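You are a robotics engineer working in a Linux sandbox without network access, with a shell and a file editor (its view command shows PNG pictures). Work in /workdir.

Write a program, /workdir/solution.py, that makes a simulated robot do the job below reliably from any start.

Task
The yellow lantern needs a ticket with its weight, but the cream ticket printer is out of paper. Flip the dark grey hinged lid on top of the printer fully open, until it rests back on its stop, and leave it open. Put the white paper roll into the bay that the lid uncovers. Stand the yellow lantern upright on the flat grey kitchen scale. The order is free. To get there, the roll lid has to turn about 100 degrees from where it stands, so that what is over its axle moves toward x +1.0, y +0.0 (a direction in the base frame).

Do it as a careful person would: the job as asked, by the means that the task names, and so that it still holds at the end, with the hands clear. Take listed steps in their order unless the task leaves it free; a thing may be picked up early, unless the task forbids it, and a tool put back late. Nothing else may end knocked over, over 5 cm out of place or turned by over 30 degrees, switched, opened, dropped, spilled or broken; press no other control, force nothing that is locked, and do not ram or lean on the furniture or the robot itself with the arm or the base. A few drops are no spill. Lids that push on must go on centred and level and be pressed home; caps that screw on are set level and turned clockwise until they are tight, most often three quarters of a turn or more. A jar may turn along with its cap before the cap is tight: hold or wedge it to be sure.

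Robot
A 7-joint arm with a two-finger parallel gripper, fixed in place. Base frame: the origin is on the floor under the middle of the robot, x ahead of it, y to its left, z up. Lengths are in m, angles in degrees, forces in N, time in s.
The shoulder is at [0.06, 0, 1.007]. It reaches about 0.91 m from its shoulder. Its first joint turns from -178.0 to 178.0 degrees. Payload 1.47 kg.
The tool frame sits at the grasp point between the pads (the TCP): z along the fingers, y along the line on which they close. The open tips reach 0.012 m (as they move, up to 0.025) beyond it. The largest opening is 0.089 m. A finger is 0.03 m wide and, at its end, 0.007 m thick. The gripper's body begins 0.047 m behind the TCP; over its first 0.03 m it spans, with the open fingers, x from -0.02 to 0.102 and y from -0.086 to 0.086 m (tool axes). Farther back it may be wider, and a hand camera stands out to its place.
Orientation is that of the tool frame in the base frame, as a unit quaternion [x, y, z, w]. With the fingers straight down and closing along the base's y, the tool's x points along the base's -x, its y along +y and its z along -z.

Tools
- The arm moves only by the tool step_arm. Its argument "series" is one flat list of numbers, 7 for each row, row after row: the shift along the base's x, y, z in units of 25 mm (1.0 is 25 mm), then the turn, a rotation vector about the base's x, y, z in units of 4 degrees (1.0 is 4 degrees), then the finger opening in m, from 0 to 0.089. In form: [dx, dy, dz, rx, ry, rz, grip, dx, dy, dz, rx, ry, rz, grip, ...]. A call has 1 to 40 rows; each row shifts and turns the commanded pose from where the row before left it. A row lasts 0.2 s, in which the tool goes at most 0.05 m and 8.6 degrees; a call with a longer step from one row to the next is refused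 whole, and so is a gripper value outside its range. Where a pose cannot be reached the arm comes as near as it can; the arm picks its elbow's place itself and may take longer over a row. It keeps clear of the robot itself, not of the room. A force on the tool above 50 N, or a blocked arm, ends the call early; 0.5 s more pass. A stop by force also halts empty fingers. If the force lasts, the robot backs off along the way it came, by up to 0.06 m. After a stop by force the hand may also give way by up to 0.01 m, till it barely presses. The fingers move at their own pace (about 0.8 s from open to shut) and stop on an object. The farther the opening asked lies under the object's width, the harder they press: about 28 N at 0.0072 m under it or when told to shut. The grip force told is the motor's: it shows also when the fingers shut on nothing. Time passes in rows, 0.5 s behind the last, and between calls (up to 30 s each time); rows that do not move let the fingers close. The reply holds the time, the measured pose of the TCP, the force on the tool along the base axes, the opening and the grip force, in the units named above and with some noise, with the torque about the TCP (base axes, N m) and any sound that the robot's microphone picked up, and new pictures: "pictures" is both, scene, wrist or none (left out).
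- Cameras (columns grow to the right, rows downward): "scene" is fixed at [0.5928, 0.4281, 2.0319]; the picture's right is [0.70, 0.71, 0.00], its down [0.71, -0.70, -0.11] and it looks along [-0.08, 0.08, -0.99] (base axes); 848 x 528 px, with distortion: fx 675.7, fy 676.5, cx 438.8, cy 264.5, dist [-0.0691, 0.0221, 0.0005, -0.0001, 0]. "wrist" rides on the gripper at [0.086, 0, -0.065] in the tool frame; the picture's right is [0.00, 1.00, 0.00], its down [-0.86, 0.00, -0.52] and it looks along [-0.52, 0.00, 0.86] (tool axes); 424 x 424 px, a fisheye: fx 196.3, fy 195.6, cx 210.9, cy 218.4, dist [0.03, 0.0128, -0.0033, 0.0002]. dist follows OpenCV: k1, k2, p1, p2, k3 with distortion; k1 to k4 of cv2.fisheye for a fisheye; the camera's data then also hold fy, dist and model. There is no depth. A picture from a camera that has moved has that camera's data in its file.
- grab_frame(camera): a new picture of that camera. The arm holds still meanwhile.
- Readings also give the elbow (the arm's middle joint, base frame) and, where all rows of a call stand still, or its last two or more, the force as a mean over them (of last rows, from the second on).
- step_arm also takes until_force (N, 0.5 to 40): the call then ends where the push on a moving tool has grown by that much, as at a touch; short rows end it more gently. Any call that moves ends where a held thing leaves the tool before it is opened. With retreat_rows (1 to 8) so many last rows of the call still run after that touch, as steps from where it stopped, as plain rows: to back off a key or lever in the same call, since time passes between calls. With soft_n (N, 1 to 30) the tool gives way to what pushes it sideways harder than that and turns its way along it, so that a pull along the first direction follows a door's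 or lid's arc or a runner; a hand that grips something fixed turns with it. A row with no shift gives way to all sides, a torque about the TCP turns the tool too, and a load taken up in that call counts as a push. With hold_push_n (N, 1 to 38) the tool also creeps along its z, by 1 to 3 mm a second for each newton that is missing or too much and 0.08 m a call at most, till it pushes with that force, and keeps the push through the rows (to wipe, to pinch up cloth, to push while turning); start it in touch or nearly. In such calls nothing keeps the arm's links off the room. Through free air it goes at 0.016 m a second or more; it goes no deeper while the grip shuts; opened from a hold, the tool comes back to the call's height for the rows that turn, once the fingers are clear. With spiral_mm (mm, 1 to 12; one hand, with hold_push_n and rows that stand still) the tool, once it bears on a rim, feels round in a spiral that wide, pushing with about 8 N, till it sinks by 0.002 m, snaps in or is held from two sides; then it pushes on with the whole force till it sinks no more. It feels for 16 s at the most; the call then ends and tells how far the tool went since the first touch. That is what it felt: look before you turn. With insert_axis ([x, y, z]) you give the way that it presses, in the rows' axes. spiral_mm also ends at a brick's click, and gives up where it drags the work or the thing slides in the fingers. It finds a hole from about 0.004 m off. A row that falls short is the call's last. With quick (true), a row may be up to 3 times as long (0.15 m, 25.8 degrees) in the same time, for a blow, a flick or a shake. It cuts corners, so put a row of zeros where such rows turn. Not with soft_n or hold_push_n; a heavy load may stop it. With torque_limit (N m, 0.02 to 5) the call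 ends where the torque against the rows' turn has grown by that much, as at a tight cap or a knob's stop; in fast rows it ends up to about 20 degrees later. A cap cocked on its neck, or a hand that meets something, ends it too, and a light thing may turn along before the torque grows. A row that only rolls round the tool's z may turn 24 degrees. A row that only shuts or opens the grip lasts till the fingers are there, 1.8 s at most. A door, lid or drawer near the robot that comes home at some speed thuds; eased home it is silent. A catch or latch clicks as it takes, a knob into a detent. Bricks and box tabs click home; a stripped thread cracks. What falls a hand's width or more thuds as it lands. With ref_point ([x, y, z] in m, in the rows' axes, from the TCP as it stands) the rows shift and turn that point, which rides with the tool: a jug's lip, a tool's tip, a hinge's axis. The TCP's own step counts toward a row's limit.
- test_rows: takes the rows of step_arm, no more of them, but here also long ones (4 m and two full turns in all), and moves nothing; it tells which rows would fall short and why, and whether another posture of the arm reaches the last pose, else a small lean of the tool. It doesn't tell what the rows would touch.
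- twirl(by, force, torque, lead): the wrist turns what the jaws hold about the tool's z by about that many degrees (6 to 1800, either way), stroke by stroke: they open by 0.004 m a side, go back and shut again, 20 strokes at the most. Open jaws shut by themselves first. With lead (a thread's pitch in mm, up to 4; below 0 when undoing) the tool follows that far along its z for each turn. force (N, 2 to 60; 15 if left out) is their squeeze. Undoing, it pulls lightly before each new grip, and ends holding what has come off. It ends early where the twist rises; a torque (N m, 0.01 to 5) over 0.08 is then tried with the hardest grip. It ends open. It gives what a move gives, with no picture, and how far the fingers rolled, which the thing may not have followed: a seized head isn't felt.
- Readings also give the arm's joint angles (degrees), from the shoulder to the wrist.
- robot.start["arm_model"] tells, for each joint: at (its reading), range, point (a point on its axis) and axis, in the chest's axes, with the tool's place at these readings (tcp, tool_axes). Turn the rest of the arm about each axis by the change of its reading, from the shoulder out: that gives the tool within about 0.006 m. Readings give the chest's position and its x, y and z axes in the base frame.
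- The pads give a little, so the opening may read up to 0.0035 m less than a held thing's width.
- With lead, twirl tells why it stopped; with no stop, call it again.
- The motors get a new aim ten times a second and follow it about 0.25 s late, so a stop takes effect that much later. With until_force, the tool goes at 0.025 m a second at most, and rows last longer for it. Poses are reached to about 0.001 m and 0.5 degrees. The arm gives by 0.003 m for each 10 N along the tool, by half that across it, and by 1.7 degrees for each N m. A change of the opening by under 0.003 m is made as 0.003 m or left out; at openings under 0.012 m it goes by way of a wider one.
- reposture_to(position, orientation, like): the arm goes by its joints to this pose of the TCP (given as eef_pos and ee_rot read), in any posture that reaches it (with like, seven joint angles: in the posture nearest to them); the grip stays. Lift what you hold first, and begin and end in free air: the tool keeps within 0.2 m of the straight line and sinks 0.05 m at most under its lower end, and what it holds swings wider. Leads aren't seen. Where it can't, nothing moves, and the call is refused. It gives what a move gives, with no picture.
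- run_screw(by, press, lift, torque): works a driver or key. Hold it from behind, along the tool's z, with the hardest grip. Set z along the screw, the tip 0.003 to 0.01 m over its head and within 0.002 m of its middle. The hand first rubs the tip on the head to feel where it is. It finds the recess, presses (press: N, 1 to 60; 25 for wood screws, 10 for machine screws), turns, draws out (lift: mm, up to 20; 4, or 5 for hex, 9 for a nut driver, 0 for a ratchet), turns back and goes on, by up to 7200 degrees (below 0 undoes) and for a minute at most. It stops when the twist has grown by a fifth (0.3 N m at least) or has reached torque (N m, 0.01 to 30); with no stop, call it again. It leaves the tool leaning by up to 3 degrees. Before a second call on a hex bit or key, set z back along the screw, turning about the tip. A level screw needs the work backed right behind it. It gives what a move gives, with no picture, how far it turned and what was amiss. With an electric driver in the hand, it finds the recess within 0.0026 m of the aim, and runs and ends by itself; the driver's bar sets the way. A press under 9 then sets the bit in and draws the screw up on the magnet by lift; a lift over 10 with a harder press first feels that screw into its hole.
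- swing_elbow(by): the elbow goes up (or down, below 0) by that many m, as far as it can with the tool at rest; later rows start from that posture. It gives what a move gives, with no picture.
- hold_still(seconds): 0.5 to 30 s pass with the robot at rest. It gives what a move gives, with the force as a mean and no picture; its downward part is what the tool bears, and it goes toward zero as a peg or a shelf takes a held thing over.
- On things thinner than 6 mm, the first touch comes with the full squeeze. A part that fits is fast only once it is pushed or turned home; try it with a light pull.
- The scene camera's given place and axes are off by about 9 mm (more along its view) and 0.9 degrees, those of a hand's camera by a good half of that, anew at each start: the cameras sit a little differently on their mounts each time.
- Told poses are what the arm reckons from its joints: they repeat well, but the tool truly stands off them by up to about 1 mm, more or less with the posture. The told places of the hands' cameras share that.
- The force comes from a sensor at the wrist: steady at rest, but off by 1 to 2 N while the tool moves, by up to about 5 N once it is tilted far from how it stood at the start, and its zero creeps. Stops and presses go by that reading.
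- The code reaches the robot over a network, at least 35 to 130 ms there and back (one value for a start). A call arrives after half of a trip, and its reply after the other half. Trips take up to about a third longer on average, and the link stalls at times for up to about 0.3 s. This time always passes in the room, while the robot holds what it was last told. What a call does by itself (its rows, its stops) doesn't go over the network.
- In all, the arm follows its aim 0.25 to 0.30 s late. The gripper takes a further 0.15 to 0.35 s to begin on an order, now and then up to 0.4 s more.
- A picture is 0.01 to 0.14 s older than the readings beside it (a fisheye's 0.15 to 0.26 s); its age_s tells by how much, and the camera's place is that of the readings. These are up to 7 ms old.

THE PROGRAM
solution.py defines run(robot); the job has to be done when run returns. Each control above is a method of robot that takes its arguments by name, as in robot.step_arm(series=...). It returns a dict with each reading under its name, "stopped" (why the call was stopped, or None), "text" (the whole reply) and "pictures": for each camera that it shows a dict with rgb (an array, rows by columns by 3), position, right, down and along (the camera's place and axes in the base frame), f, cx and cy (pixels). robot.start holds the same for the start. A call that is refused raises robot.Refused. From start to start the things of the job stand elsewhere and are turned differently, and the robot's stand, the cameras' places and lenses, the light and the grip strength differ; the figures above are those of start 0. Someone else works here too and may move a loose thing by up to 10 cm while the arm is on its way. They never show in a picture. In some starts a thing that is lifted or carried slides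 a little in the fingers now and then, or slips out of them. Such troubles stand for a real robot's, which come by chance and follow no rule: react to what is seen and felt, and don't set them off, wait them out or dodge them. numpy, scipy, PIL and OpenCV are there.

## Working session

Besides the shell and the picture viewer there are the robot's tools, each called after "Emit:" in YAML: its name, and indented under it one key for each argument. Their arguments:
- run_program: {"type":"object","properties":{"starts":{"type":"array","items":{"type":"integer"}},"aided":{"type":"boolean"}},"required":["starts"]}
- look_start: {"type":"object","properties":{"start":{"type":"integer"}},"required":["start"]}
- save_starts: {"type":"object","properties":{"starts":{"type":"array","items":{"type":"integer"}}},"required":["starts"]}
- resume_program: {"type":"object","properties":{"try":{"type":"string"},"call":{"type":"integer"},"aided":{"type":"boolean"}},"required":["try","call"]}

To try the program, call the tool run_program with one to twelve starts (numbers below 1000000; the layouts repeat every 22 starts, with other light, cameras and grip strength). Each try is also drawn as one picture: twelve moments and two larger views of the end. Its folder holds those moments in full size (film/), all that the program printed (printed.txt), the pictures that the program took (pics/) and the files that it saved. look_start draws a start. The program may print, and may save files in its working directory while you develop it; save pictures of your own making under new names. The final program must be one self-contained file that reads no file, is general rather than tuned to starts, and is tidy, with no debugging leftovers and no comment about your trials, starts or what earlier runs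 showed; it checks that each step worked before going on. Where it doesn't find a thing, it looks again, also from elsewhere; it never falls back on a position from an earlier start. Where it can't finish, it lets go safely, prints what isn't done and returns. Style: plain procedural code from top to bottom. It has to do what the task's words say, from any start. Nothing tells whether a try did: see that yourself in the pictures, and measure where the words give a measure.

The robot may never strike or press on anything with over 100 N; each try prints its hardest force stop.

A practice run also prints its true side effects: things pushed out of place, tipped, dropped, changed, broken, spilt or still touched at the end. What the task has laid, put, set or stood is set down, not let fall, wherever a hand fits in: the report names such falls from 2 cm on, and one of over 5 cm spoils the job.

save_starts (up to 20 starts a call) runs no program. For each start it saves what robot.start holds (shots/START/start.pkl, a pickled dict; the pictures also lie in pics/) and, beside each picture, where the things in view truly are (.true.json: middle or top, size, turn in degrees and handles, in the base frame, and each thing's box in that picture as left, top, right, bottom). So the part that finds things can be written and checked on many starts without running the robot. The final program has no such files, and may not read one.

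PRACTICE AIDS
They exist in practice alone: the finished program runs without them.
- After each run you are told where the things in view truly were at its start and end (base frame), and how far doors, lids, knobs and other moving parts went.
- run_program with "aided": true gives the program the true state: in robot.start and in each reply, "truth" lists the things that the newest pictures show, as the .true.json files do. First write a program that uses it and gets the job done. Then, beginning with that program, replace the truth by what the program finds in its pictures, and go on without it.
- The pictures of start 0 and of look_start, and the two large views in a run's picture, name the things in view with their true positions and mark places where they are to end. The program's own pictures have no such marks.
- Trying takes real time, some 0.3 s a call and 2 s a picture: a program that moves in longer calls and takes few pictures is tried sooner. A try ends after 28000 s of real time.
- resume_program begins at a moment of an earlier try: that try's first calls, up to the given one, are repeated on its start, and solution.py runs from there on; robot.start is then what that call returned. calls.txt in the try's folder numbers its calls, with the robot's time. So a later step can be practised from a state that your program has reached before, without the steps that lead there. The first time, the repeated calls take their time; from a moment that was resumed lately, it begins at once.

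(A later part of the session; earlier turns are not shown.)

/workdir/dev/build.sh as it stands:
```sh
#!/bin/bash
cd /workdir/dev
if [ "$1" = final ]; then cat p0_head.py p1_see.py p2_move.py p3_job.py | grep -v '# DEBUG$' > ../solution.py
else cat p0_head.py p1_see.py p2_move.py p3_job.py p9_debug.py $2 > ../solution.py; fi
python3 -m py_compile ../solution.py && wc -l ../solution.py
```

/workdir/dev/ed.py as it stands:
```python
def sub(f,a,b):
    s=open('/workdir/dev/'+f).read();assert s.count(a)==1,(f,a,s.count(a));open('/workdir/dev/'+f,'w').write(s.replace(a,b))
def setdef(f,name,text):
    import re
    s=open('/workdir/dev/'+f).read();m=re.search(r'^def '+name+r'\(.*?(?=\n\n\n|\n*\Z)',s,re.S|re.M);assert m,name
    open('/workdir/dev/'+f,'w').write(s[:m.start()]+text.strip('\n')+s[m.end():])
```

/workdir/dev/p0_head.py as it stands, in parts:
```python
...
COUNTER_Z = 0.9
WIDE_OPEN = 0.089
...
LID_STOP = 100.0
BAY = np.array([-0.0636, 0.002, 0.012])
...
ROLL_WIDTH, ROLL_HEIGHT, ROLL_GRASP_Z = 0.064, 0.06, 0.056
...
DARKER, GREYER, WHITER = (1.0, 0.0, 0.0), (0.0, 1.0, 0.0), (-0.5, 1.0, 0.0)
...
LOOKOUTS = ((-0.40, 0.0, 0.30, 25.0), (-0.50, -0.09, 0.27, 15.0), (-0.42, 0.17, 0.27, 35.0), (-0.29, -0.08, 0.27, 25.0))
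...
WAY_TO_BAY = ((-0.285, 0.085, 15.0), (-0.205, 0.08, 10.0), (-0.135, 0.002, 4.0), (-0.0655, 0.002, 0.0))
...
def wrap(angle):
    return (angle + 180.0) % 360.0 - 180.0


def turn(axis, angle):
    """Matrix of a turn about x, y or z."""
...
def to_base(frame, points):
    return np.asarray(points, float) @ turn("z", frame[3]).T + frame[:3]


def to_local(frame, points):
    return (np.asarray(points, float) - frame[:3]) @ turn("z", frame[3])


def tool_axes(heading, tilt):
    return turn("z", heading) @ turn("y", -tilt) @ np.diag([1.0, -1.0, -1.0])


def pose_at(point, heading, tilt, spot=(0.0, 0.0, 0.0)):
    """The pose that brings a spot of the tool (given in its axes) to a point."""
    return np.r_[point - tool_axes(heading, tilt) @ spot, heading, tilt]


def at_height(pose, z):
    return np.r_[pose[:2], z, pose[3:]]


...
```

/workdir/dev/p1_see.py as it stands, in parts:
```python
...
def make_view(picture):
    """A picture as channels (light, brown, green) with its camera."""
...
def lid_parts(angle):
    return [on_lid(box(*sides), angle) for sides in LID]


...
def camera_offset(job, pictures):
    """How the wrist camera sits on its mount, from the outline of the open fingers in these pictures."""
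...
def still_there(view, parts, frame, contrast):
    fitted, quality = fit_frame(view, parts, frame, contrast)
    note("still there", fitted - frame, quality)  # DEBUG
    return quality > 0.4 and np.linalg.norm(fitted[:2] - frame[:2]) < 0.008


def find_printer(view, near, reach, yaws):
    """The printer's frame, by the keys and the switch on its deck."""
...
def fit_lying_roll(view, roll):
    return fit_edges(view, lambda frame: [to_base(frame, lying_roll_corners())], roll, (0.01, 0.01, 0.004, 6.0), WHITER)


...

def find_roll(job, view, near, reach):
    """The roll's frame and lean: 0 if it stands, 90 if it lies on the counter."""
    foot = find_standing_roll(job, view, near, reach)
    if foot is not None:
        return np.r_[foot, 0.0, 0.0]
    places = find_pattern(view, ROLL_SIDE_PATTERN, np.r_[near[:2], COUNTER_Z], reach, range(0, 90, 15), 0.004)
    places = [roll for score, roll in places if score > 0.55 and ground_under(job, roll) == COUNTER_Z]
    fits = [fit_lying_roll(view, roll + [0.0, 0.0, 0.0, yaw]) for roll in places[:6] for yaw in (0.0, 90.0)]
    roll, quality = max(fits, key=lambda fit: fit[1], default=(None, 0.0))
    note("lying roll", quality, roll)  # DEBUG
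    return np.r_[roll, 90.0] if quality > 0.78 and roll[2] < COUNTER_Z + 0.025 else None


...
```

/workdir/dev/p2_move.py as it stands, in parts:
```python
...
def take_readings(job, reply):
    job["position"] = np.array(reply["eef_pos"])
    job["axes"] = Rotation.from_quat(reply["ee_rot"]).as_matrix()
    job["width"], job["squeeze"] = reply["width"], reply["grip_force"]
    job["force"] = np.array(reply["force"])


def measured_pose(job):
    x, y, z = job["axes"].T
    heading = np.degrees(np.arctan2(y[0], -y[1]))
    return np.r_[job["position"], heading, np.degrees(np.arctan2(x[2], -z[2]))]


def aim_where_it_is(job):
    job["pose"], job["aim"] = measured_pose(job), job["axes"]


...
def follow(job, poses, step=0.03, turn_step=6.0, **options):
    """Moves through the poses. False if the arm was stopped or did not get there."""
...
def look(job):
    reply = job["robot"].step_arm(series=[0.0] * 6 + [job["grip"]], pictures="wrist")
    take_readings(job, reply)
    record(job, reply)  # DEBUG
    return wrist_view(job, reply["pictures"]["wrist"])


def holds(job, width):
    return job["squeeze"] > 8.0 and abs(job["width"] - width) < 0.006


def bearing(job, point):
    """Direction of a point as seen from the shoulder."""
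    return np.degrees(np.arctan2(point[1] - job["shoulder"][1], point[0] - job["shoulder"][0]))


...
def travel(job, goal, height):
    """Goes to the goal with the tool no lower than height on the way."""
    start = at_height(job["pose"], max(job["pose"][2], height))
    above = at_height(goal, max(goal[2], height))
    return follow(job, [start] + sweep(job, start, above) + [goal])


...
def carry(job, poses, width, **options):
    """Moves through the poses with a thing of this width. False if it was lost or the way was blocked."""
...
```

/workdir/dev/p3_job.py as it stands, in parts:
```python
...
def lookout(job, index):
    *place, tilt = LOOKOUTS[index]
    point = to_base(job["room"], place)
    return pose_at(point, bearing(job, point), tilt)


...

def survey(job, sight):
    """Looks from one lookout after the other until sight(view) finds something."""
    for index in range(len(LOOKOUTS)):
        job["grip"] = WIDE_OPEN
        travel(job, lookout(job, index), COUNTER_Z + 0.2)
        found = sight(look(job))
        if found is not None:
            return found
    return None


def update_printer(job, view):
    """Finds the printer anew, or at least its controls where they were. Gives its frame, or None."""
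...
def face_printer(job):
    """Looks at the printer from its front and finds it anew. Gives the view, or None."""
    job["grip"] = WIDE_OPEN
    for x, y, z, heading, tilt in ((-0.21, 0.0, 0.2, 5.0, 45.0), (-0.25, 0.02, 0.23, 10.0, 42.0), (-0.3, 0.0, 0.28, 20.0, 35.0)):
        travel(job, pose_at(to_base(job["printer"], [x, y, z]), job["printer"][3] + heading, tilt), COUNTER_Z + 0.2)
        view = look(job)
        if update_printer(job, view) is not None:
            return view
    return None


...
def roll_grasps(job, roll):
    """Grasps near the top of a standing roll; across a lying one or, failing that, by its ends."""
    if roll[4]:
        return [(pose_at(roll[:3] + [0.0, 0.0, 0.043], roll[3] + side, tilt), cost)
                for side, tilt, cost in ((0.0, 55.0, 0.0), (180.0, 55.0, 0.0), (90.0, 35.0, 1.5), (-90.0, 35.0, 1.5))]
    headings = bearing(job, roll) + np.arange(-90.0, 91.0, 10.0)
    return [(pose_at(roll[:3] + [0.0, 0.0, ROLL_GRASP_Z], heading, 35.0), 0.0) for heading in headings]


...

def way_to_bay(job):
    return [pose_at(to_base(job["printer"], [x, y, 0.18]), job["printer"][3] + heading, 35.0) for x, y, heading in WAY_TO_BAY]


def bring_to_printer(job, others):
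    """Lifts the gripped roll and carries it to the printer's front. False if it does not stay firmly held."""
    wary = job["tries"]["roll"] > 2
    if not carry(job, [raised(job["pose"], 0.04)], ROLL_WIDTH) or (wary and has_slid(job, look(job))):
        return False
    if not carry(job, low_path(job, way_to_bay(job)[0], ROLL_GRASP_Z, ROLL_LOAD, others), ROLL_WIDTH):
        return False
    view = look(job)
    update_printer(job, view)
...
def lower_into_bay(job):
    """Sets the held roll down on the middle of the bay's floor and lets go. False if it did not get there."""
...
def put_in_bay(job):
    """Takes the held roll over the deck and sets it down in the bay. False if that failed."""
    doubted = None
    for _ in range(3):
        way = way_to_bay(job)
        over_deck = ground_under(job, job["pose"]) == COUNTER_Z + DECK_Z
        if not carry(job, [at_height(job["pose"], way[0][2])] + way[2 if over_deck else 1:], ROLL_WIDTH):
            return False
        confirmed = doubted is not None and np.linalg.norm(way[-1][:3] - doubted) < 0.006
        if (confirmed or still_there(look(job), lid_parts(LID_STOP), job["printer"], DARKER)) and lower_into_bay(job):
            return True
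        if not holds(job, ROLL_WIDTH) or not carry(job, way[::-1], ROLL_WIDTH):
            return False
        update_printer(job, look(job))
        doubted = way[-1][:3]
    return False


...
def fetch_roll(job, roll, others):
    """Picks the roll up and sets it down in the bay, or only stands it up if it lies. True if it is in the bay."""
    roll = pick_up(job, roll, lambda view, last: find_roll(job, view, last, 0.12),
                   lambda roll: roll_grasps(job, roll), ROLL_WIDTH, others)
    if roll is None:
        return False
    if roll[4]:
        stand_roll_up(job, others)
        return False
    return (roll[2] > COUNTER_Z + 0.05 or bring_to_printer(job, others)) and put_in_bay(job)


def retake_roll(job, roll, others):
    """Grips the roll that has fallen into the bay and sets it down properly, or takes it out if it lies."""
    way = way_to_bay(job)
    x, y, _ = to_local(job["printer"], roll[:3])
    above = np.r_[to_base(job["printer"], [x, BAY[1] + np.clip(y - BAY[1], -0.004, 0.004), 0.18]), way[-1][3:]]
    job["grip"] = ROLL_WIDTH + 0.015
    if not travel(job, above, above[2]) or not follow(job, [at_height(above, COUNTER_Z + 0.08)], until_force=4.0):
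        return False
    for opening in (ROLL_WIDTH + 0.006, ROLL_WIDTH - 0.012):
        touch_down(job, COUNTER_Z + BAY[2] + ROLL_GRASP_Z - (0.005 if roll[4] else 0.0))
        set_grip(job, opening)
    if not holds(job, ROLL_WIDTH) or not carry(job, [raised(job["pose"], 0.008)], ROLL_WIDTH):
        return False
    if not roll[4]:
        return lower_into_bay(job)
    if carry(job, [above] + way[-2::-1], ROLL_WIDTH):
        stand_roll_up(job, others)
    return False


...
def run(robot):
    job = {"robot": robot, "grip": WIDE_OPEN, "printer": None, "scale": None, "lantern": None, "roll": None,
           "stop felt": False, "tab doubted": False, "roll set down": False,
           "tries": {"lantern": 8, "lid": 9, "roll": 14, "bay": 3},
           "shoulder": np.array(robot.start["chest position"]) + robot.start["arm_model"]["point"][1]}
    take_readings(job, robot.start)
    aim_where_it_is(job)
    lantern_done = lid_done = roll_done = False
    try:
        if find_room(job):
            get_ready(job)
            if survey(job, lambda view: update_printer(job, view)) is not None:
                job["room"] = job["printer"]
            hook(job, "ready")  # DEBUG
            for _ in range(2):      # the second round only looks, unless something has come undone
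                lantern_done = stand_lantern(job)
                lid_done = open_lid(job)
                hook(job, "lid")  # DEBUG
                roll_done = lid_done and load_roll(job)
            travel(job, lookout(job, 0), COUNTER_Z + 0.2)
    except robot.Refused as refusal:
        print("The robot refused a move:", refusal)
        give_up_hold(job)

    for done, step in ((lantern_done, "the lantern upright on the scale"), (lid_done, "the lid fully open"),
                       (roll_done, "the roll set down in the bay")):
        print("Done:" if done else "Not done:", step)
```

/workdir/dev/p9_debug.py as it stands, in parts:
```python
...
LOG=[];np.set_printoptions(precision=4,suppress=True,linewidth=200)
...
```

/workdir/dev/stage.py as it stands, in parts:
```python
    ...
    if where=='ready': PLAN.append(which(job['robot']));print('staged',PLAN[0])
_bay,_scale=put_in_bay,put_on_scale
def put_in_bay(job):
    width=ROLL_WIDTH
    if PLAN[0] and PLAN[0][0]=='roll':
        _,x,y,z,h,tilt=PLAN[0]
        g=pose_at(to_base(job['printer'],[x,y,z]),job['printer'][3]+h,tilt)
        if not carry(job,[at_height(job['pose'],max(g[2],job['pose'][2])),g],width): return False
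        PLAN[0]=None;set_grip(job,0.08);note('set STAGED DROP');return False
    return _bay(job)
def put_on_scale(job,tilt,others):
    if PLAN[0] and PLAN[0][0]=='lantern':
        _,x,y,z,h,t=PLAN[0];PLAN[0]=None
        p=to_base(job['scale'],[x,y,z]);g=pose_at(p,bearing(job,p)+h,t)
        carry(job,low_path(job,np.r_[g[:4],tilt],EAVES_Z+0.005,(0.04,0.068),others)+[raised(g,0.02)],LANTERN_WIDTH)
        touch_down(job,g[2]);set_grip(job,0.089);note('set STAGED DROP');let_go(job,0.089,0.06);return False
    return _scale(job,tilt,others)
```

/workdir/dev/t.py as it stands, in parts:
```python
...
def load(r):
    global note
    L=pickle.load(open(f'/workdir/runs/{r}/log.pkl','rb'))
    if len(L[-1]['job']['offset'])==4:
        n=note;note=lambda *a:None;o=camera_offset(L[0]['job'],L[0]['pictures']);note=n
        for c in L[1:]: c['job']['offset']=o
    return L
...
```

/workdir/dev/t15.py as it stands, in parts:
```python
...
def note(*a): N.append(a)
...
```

```bash
cd /workdir; cat dev/kin.py | head -50; grep -nE "STOP" runs/017_start3/dbg.txt | cut -c1-170 | tail -12; grep -n -iE "force|block" runs/017_start3/calls.txt | tail -5 | cut -c1-220; tail -3 runs/017_start3/calls.txt | cut -c1-200; grep -E "^[0-9]+ " runs/017_start3/dbg.txt | awk 'NR>22' | grep -E "survey.*-0.4 |survey.*-0.40|face" | cut -c1-95 | tail -22
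```

```text
import numpy as np
from scipy.spatial.transform import Rotation as Rot
from scipy.optimize import least_squares
def fk(model,q,chest=(0,0,1.007)):
    R=np.eye(3);t=np.zeros(3);pts=[]
    for a,p,ax,qq in zip(model['at'],model['point'],model['axis'],q):
        p=np.array(p);ax=np.array(ax)/np.linalg.norm(ax)
        pts.append(R@p+t+chest)
        r=Rot.from_rotvec(ax*np.radians(qq-a)).as_matrix()
        t=R@(p-r@p)+t;R=R@r
    return R@np.array(model['tcp'])+t+chest,R@np.array(model['tool_axes']).T,np.array(pts)
def tool(az,tilt,roll=0):
    return Rot.from_euler('ZYZ',[az,-tilt,0],degrees=True).as_matrix()@np.diag([1,-1,-1.])@Rot.from_euler('z',roll,degrees=True).as_matrix()
def ik(model,p,R,like):
    lo,hi=np.array(model['range']).T
    def f(q):
        a,b,_=fk(model,q)
        return np.r_[(a-p)*1000,Rot.from_matrix(b@R.T).as_rotvec()*300,0.02*(q-like)]
    r=least_squares(f,np.clip(like,lo+1,hi-1),bounds=(lo,hi))
    return r.x,np.linalg.norm(r.fun[:3]),np.linalg.norm(r.fun[3:6])/300*57.3
2:   STOP 4.5 stopped in row 9: the force on the tool passed its limit at  [-0.2, -0.2, 0.0] 0.0887 0.0 [-0.4015 -0.3074  0.417 ]
31:   STOP 50.1 stopped in row 15: the force on the tool changed by as much  [0.1, 0.2, 1.1] 0.0735 27.8 [-0.2815  0.273   0.1017]
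33:   STOP 51.5 stopped in row 4: the force on the tool changed by as much a [0.3, 0.3, 1.5] 0.0735 27.7 [-0.2815  0.273   0.1017]
45:   STOP 73.8 stopped in row 10: the force on the tool changed by as much  [-0.7, 0.7, 1.9] 0.0595 0.0 [-0.1329 -0.0011  0.1104]
47:   STOP 75.1 stopped in row 3: the force on the tool changed by as much a [-0.6, 0.6, 2.0] 0.0595 0.3 [-0.1329 -0.001   0.1104]
55:   STOP 98.8 stopped in row 12: the force on the tool changed by as much  [-0.3, 1.0, 1.8] 0.0 21.4 [-0.0089 -0.0067  0.1906]
359 693.0 s step_arm
360 693.8 s step_arm
361 696.5 s step_arm
63 face_printer t 338.4 [-0.208 -0.002  0.198] 5 45 [-50, 12, 56, 101, -55, 48, 71] 0.0887 0.0 
64 survey t 342.9 [-0.4   -0.001  0.298] 52 25 [-43, -18, 40, 101, 16, 68, -11] 0.0887 0.1 [('t
71 face_printer t 377.2 [-0.207 -0.001  0.198] 5 45 [-59, 17, 68, 100, -62, 52, 74] 0.0887 0.0 
72 survey t 381.7 [-0.401 -0.     0.297] 52 25 [-93, 32, 124, 100, -37, 76, 25] 0.0887 0.0 [('t
79 face_printer t 415.7 [-0.207 -0.001  0.197] 5 45 [-122, -14, 115, 104, -24, 35, 54] 0.0887 0
80 survey t 420.2 [-0.401  0.     0.297] 52 25 [-107, 23, 130, 100, -25, 71, 17] 0.0887 0.0 [('
87 face_printer t 454.7 [-0.207 -0.001  0.197] 5 45 [-129, -12, 124, 103, -29, 37, 57] 0.0887 0
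88 survey t 459.1 [-0.401 -0.     0.296] 52 25 [-117, 19, 136, 101, -19, 68, 13] 0.0887 0.1 [('
95 face_printer t 493.3 [-0.207 -0.001  0.197] 5 45 [-137, -10, 134, 104, -34, 37, 60] 0.0887 0
96 survey t 497.7 [-0.401  0.     0.297] 52 25 [-123, 17, 140, 101, -16, 68, 11] 0.0887 0.1 [('
103 face_printer t 532.3 [-0.207 -0.002  0.196] 5 45 [-140, -10, 137, 103, -34, 38, 60] 0.0887 
104 survey t 536.8 [-0.401  0.     0.296] 52 25 [-131, 16, 146, 102, -13, 67, 9] 0.0887 0.1 [('
111 face_printer t 571.0 [-0.208 -0.001  0.196] 5 45 [-144, -9, 141, 103, -35, 38, 60] 0.0887 0
112 survey t 575.5 [-0.401 -0.     0.295] 52 25 [-130, 16, 145, 102, -14, 67, 9] 0.0887 0.1 [('
119 face_printer t 609.8 [-0.207 -0.001  0.196] 5 45 [-146, -9, 144, 103, -36, 39, 61] 0.0887 0
120 survey t 614.2 [-0.401  0.     0.294] 52 25 [-132, 16, 147, 102, -13, 67, 9] 0.0887 0.0 [('
127 face_printer t 648.7 [-0.207 -0.001  0.195] 5 45 [-144, -9, 142, 103, -36, 38, 61] 0.0887 0
128 survey t 653.2 [-0.401  0.     0.295] 52 25 [-130, 16, 145, 102, -14, 67, 9] 0.0887 0.0 [('
132 survey t 669.3 [-0.401  0.     0.295] 52 25 [-129, 16, 145, 102, -14, 67, 10] 0.0887 0.0 [(
133 face_printer t 674.2 [-0.207 -0.001  0.196] 5 45 [-144, -9, 141, 103, -35, 39, 61] 0.0887 0
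134 face_printer t 676.6 [-0.208 -0.001  0.196] 5 45 [-144, -9, 141, 103, -35, 39, 61] 0.0887 0
135 survey t 681.1 [-0.401  0.001  0.295] 52 25 [-130, 16, 146, 102, -14, 67, 9] 0.0887 0.1 [('
```

```bash
cd /workdir; head -8 runs/017_start3/dbg.txt | cut -c1-200; head -6 runs/016_start3/dbg.txt | cut -c1-200; head -6 runs/017_start3/calls.txt; head -6 runs/016_start3/calls.txt; grep -A12 SHORT runs/015_start20/dbg.txt | head -14 | cut -c1-200; cd dev; cat > t20.py <<'E'
from t import *
import t as T, kin
T.note=lambda *a:None
for n in range(22):
    s=pickle.load(open(f'/workdir/shots/{n}/start.pkl','rb'))
    room=find_printer(make_view(s['pictures']['scene']),[0.45,0],0.7,range(0,360,4))
    job={};take_readings(job,s);p=measured_pose(job);sh=np.array(s['chest position'])+s['arm_model']['point'][1]
    job['shoulder']=sh
    print(n,'yaw',round(room[3]),'tcp',to_local(room,p[:3]).round(3),'head',round(wrap(p[3]-room[3])),'tilt',round(p[4]),'sh',to_local(room,sh).round(3),'bear',round(wrap(bearing(job,p)-room[3])),np.round(s['joint angles']).astype(int))
E
python3 t20.py; python3 -c "
import cv2,numpy as np
a=cv2.imread('/workdir/runs/017_start3/pics/000_scene.png');b=cv2.imread('/workdir/runs/017_start3/pics/000_wrist.png');c=cv2.imread('/workdir/runs/017_start3/pics/002_wrist.png')
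cv2.imwrite('/workdir/dev/a.png',np.vstack([a,np.hstack([b,c])]))"
```

```text
   printer 0.8628 1.0
   STOP 4.5 stopped in row 9: the force on the tool passed its limit at  [-0.2, -0.2, 0.0] 0.0887 0.0 [-0.4015 -0.3074  0.417 ]
   SHORT [-0.1353 -0.2294 -0.0006] 
   offset [-0.0051  0.0019 -0.0082  0.2506 -0.1453 -0.1819] -0.6267
1 survey t 11.7 [-0.4 -0.   0.3] 51 25 [-1, -11, 6, 100, 2, 66, -1] 0.0887 0.1 [('ticket', [0.527, 0.039, 0.93], -14.0, 0), ('yellow', [0.417, 0.127, 0.967], -4.0, 0)]
   printer 0.8676 1.0
2 survey t 13.9 [-0.399  0.     0.3  ] 52 25 [-1, -12, 7, 100, 2, 67, -1] 0.0887 0.1 [('ticket', [0.527, 0.039, 0.93], -14.0, 0), ('yellow', [0.417, 0.127, 0.967], -4.0, 0)]
   scale 0.9219 0.9806
   printer 0.8627 1.0
   SHORT [-0.0125 -0.0457 -0.0019] t: 6.5
eef_pos: [0.4706, 0.02, 1.3157]
ee_rot: [-0.494, 0.87, 0.001, 0.001]
force: [0.0, -0.1, -0.1]
wrist_torque: [0.01, -0.02, 0.01]
1 4.5 s step_arm
2 4.7 s grab_frame
3 7.9 s reposture_to
4 8.9 s step_arm
5 10.8 s step_arm
6 11.7 s step_arm
1 6.5 s step_arm
2 6.5 s grab_frame
3 9.9 s reposture_to
4 10.8 s step_arm
5 12.8 s step_arm
6 13.6 s step_arm
   SHORT [-0.0172 -0.0575 -0.0021] t: 5.8
eef_pos: [0.4578, 0.0245, 1.3238]
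ee_rot: [-0.423, 0.906, -0.001, 0.001]
force: [0.0, 0.3, -0.4]
wrist_torque: [-0.05, -0.01, 0.01]
width: 0.0889
grip_force: 0.0
joint angles: [-5.0, 20.5, 22.7
   offset [-0.0001 -0.0047  0.001   0.0715  0.1078  0.0093] -0.725
1 survey t 13.1 [-0.399  0.     0.301] 53 25 [5, -12, 2, 100, 0, 67, 0] 0.0889 0.2 [('ticket', [0.492, -0.088, 0.93], -36.0, 0), ('yellow', [0.455, 0.035, 0.967], -10.0, 0)]
   printer 0.8697 1.0
2 survey t 15.2 [-0.4  0.   0.3] 53 25 [5, -12, 2, 100, 0, 67, 0] 0.0889 0.1 [('ticket', [0.492, -0.088, 0.93], -36.0, 0), ('yellow', [0.455, 0.035, 0.967], -10.0, 0)]
   scale 0.9213 0.9714
--
0 yaw 0 tcp [-0.463 -0.168  0.357] head 180 tilt 0 sh [-0.701 -0.408  0.107] bear 45 [  45  -15    0   83    0  112 -135]
1 yaw -45 tcp [-0.475 -0.137  0.362] head -135 tilt 0 sh [-0.673 -0.397  0.107] bear 53 [  76  -27  -40   82  -19  117 -150]
2 yaw -45 tcp [-0.444 -0.346  0.409] head -135 tilt 0 sh [-0.703 -0.411  0.107] bear 14 [-38 -20   4  76   2 124 147]
3 yaw -45 tcp [-0.442 -0.447  0.418] head -135 tilt 0 sh [-0.72  -0.398  0.107] bear -10 [-54 -16  -1  70   0 125 125]
4 yaw -45 tcp [-0.445 -0.296  0.367] head -135 tilt 0 sh [-0.691 -0.394  0.107] bear 22 [-89 -37  30  89  21 122 127]
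5 yaw -45 tcp [-0.465 -0.341  0.381] head -135 tilt 0 sh [-0.718 -0.423  0.107] bear 18 [-100  -37   32   84   23  126  121]
6 yaw -44 tcp [-0.633 -0.042  0.331] head -136 tilt 0 sh [-0.687 -0.453  0.107] bear 83 [  35   -4    3   77    0  107 -142]
7 yaw -44 tcp [-0.585 -0.091  0.33 ] head -136 tilt 0 sh [-0.72  -0.375  0.107] bear 65 [  83  -33  -36   93  -20  113 -136]
8 yaw -45 tcp [-0.457 -0.251  0.33 ] head -135 tilt 0 sh [-0.676 -0.394  0.107] bear 33 [-110  -57   31   96   35  131  113]
9 yaw -90 tcp [-0.602 -0.151  0.359] head -90 tilt 0 sh [-0.728 -0.454  0.107] bear 67 [-40 -17  12  84   4 113 153]
10 yaw -45 tcp [-0.561 -0.152  0.391] head -135 tilt 0 sh [-0.659 -0.398  0.107] bear 68 [  73  -28  -25   82  -14  123 -137]
11 yaw -45 tcp [-0.686 -0.053  0.385] head -135 tilt 0 sh [-0.703 -0.398  0.107] bear 87 [  38  -10    3   72    1  118 -138]
12 yaw -44 tcp [-0.521 -0.174  0.359] head -136 tilt 0 sh [-0.726 -0.39   0.107] bear 47 [  73  -34  -36   87  -22  120 -150]
13 yaw -44 tcp [-0.514 -0.114  0.331] head -136 tilt 0 sh [-0.64  -0.395  0.107] bear 66 [  78  -32  -32   94  -18  112 -137]
14 yaw -90 tcp [-0.383 -0.276  0.331] head -90 tilt 0 sh [-0.708 -0.435  0.107] bear 26 [-63 -14  -1  87   0 107 116]
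15 yaw -46 tcp [-0.421 -0.451  0.331] head -134 tilt 0 sh [-0.699 -0.396  0.107] bear -11 [-57 -28   0  98   0 109 123]
16 yaw -90 tcp [-0.473 -0.26   0.384] head -90 tilt 0 sh [-0.709 -0.417  0.107] bear 34 [-56 -21   0  83   0 118 124]
17 yaw -45 tcp [-0.401 -0.298  0.331] head -135 tilt 0 sh [-0.719 -0.41   0.107] bear 19 [-37 -19   8  91   3 107 151]
18 yaw -45 tcp [-0.513 -0.132  0.363] head -135 tilt 0 sh [-0.718 -0.394  0.107] bear 52 [ 103  -40  -45   79  -34  126 -136]
19 yaw -45 tcp [-0.359 -0.152  0.331] head -135 tilt 0 sh [-0.599 -0.382  0.107] bear 44 [-88 -41  44  89  31 119 144]
20 yaw -45 tcp [-0.428 -0.41   0.426] head -135 tilt 0 sh [-0.705 -0.402  0.107] bear -2 [-45 -15  -1  68   0 127 134]
21 yaw -45 tcp [-0.718 -0.08   0.38 ] head -135 tilt 0 sh [-0.712 -0.396  0.107] bear 91 [  46  -16    0   79    0  117 -134]
```

View /workdir/dev/a.png

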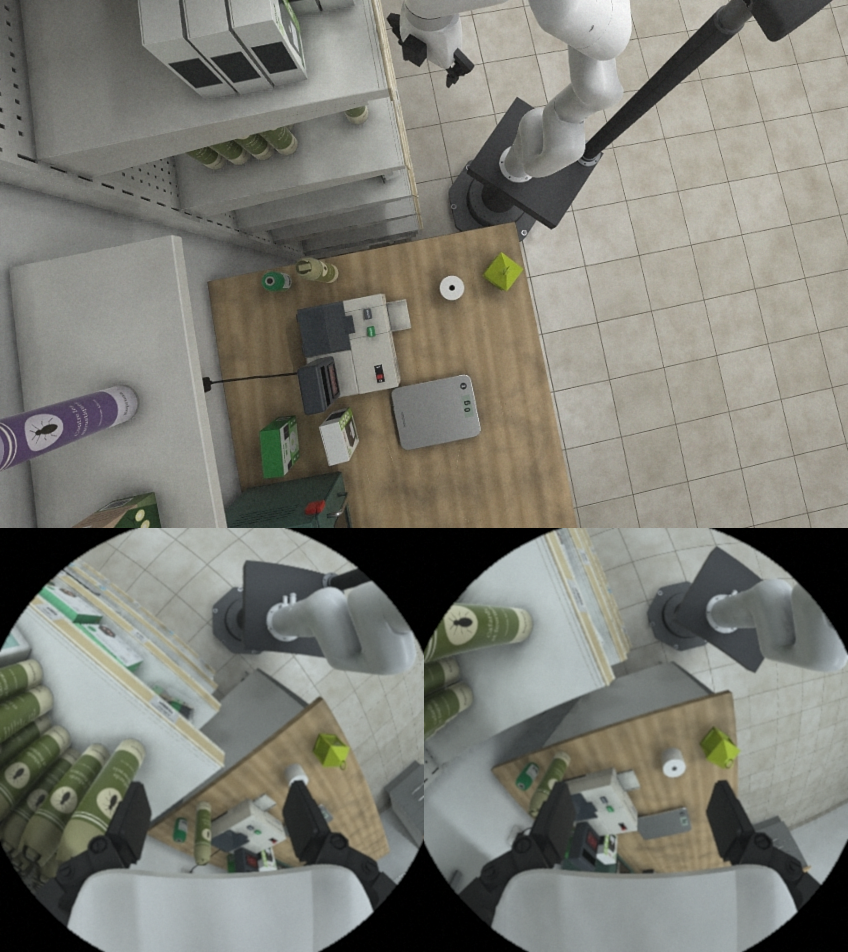

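```bash
cd /workdir/dev && sed -i 's/for n in range(22)/for n in range(22,40)/' t20.py && python3 t20.py | cut -c1-130 && python3 - <<'E'
import pickle
s=pickle.load(open('/workdir/shots/3/start.pkl','rb'));print(s['arm_model']['range'])
E
```

```text
22 yaw 0 tcp [-0.636 -0.147  0.415] head 180 tilt 0 sh [-0.711 -0.438  0.107] bear 75 [  76  -13    0   68    0  124 -104]
23 yaw -45 tcp [-0.509 -0.196  0.417] head -135 tilt 0 sh [-0.66  -0.41   0.107] bear 55 [  83  -30  -34   72  -21  131 -142]
24 yaw -45 tcp [-0.44  -0.184  0.361] head -135 tilt 0 sh [-0.696 -0.395  0.107] bear 39 [-103  -41   44   80   35  126  136]
25 yaw -45 tcp [-0.52  -0.227  0.382] head -135 tilt 0 sh [-0.703 -0.412  0.107] bear 45 [-89 -44  32  83  30 132 137]
26 yaw -45 tcp [-0.433 -0.433  0.36 ] head -135 tilt 0 sh [-0.712 -0.386  0.107] bear -10 [-54 -25  -1  90   0 114 125]
27 yaw -46 tcp [-0.691 -0.062  0.368] head -134 tilt 0 sh [-0.694 -0.408  0.107] bear 90 [  44  -12    0   78    0  114 -136]
28 yaw -46 tcp [-0.497 -0.142  0.331] head -134 tilt 0 sh [-0.637 -0.446  0.107] bear 65 [  87  -30  -40   90  -21  112 -137]
29 yaw -46 tcp [-0.512 -0.066  0.331] head -134 tilt 0 sh [-0.689 -0.402  0.107] bear 62 [ 102  -28  -55   82  -25  113 -140]
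30 yaw -45 tcp [-0.383 -0.317  0.331] head -135 tilt 0 sh [-0.709 -0.407  0.107] bear 15 [-38 -18   5  91   2 107 148]
31 yaw -90 tcp [-0.795 -0.037  0.33 ] head -90 tilt 0 sh [-0.716 -0.403  0.107] bear 102 [  88  -25  -51   84  -21  111 -148]
32 yaw -45 tcp [-0.485 -0.211  0.391] head -135 tilt 0 sh [-0.648 -0.415  0.107] bear 51 [  89  -38  -33   80  -26  130 -136]
33 yaw -45 tcp [-0.42  -0.452  0.331] head -135 tilt 0 sh [-0.697 -0.399  0.107] bear -11 [-55 -28   0  98   0 109 125]
34 yaw -44 tcp [-0.624 -0.149  0.409] head -136 tilt 0 sh [-0.714 -0.399  0.107] bear 70 [  65  -23  -21   76  -10  125 -141]
35 yaw -45 tcp [-0.526 -0.178  0.408] head -135 tilt 0 sh [-0.663 -0.401  0.107] bear 58 [  70  -27  -28   76  -16  127 -146]
36 yaw -89 tcp [-0.603 -0.113  0.331] head -91 tilt 0 sh [-0.686 -0.436  0.107] bear 76 [-97 -38  43  90  29 117 134]
37 yaw -45 tcp [-0.415 -0.474  0.401] head -135 tilt 0 sh [-0.692 -0.403  0.107] bear -14 [-57 -18  -2  76   0 122 122]
38 yaw -90 tcp [-0.409 -0.359  0.397] head -90 tilt 0 sh [-0.693 -0.447  0.107] bear 17 [-66 -17  -4  76  -1 121 109]
39 yaw -45 tcp [-0.433 -0.421  0.386] head -135 tilt 0 sh [-0.709 -0.396  0.107] bear -5 [-50 -22   0  83   0 119 130]
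[[-175.0, 175.0], [-116.0, 118.0], [-175.0, 175.0], [-3.0, 181.0], [-175.0, 175.0], [-95.0, 178.0], [-175.0, 175.0]]
```

```bash
cd /workdir/dev && python3 - <<'E'
from ed import *
sub('p2_move.py','''    job["force"] = np.array(reply["force"])''','''    job["force"], job["joints"] = np.array(reply["force"]), np.array(reply["joint angles"])''')
setdef('p3_job.py','get_ready','''
def leave_shelves(job):
    """Brings the hand over the free part of the counter, feeling its way as long as it is beside the shelves."""
    def pose_over(x, y, z):
        point = to_base(job["room"], [x, y, z])
        return pose_at(point, job["pose"][3] + bearing(job, point) - bearing(job, job["pose"]), job["pose"][4])

    for _ in range(4):
        x, y, z = to_local(job["room"], job["pose"][:3])
        if y < -0.25:
            follow(job, [pose_over(x - 0.035, y, z), pose_over(min(x - 0.035, -0.47), -0.23, z)], until_force=8.0)
    follow(job, [pose_over(-0.48, -0.05, 0.35)])


def take_plain_posture(job, goal):
    """Goes to a pose in free air with the elbow upright and the wrist untwisted."""
    robot, orientation = job["robot"], Rotation.from_matrix(tool_axes(*goal[3:])).as_quat()
    try:
        take_readings(job, robot.reposture_to(position=goal[:3].tolist(), orientation=orientation.tolist(),
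                                              like=[goal[3], -15, 0, 100, 0, 70, 0]))
        aim_where_it_is(job)
    except robot.Refused:
        note("STOP reposture refused")  # DEBUG
        travel(job, goal, goal[2])


def get_ready(job):
    """Leaves the shelves, turns the camera to the far side of the hand and calibrates it."""
    robot = job["robot"]
    pictures = [robot.start["pictures"]["wrist"]]
    leave_shelves(job)
    pictures.append(robot.grab_frame(camera="wrist")["pictures"]["wrist"])
    take_plain_posture(job, lookout(job, 0))
    reply = robot.step_arm(series=[0.0] * 6 + [job["grip"]], pictures="wrist")
    take_readings(job, reply)
    LOG.append(dict(name="cal", tag="cal", pictures=pictures + [reply["pictures"]["wrist"]], job={k: job[k] for k in ("position", "axes", "width")}))  # DEBUG
    job["offset"] = camera_offset(job, pictures + [reply["pictures"]["wrist"]])


def go_to_main_lookout(job):
    """Takes the open hand to the first lookout and brings the elbow back if it has strayed to one side."""
    job["grip"] = WIDE_OPEN
    travel(job, lookout(job, 0), COUNTER_Z + 0.2)
    if abs(job["joints"][2]) > 10.0:
        take_plain_posture(job, lookout(job, 0))
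''')
setdef('p3_job.py','survey','''
def survey(job, sight):
    """Looks from one lookout after the other until sight(view) finds something."""
    go_to_main_lookout(job)
    for index in range(len(LOOKOUTS)):
        if index > 0:
            travel(job, lookout(job, index), COUNTER_Z + 0.2)
        found = sight(look(job))
        if found is not None:
            return found
    return None
''')
sub('p3_job.py','''Gives the view, or None."""
    job["grip"] = WIDE_OPEN
''','''Gives the view, or None."""
    if abs(job["joints"][2]) > 28.0:
        go_to_main_lookout(job)
    job["grip"] = WIDE_OPEN
''')
sub('p3_job.py','''            travel(job, lookout(job, 0), COUNTER_Z + 0.2)
    except robot.Refused as''','''            go_to_main_lookout(job)
    except robot.Refused as''')
setdef('p3_job.py','way_to_bay','''
def way_to_bay(job):
    return [pose_at(to_base(job["printer"], [x, y, 0.18]), job["printer"][3] + heading, 35.0) for x, y, heading in WAY_TO_BAY]


def cross_deck(job, direction):
    """Lifts the held roll over the deck and follows its way to the bay (1) or back to the printer's front (-1)."""
    way = way_to_bay(job)[::direction]
    forward = direction * turn("z", job["printer"][3])[:, 0]
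    ahead = [pose for pose in way[:-1] if (pose - job["pose"])[:3] @ forward > 0.02]
    return carry(job, [at_height(job["pose"], way[0][2])] + ahead + way[-1:], ROLL_WIDTH)
''')
setdef('p3_job.py','put_in_bay','''
def put_in_bay(job):
    """Takes the held roll over the deck and sets it down in the bay. False if that failed."""
    doubted = None
    for _ in range(3):
        if cross_deck(job, 1):
            confirmed = doubted is not None and np.linalg.norm(job["pose"][:3] - doubted) < 0.006
            doubted = job["pose"][:3]
            if (confirmed or still_there(look(job), lid_parts(LID_STOP), job["printer"], DARKER)) and lower_into_bay(job):
                return True
        if not holds(job, ROLL_WIDTH) or not cross_deck(job, -1):
            return False
        update_printer(job, look(job))
    return False
''')
sub('p3_job.py','''    way = way_to_bay(job)
    x, y, _ = to_local(job["printer"], roll[:3])
    above = np.r_[to_base(job["printer"], [x, BAY[1] + np.clip(y - BAY[1], -0.004, 0.004), 0.18]), way[-1][3:]]''','''    x, y, _ = to_local(job["printer"], roll[:3])
    above = pose_at(to_base(job["printer"], [x, BAY[1] + np.clip(y - BAY[1], -0.004, 0.004), 0.18]), job["printer"][3], 35.0)''')
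sub('p3_job.py','''    if carry(job, [above] + way[-2::-1], ROLL_WIDTH):''','''    if cross_deck(job, -1):''')
sub('p3_job.py','[0.0, 0.0, 0.043]','[0.0, 0.0, 0.036]')
sub('p3_job.py','lambda view, last: find_roll(job, view, last, 0.12),','lambda view, last: find_roll(job, view, last, 0.12, last),')
sub('p1_see.py','def find_roll(job, view, near, reach):','def find_roll(job, view, near, reach, last=None):')
sub('p1_see.py','''    fits = [fit_lying_roll(view, roll + [0.0, 0.0, 0.0, yaw]) for roll in places[:6] for yaw in (0.0, 90.0)]
''','''    guesses = [roll + [0.0, 0.0, 0.0, yaw] for roll in places[:6] for yaw in (0.0, 90.0)]
    if last is not None and last[4]:
        guesses.append(last[:4])
    fits = [fit_lying_roll(view, guess) for guess in guesses]
''')
E
cat > stage_tab.py <<'E'

STAGED={3:('roll',-0.222,0.082,0.18,11,35),5:('roll',-0.218,0,0.18,8,35),9:('roll',-0.10,0.002,0.18,2,35),
26:('lantern',-0.02,-0.085,0.09,0,43),33:('lantern',-0.17,-0.2,0.045,0,-28),37:('lantern',-0.115,0.02,0.09,0,43)}
E
./build.sh debug "stage_tab.py stage.py"
```

```text
1240 ../solution.py
```

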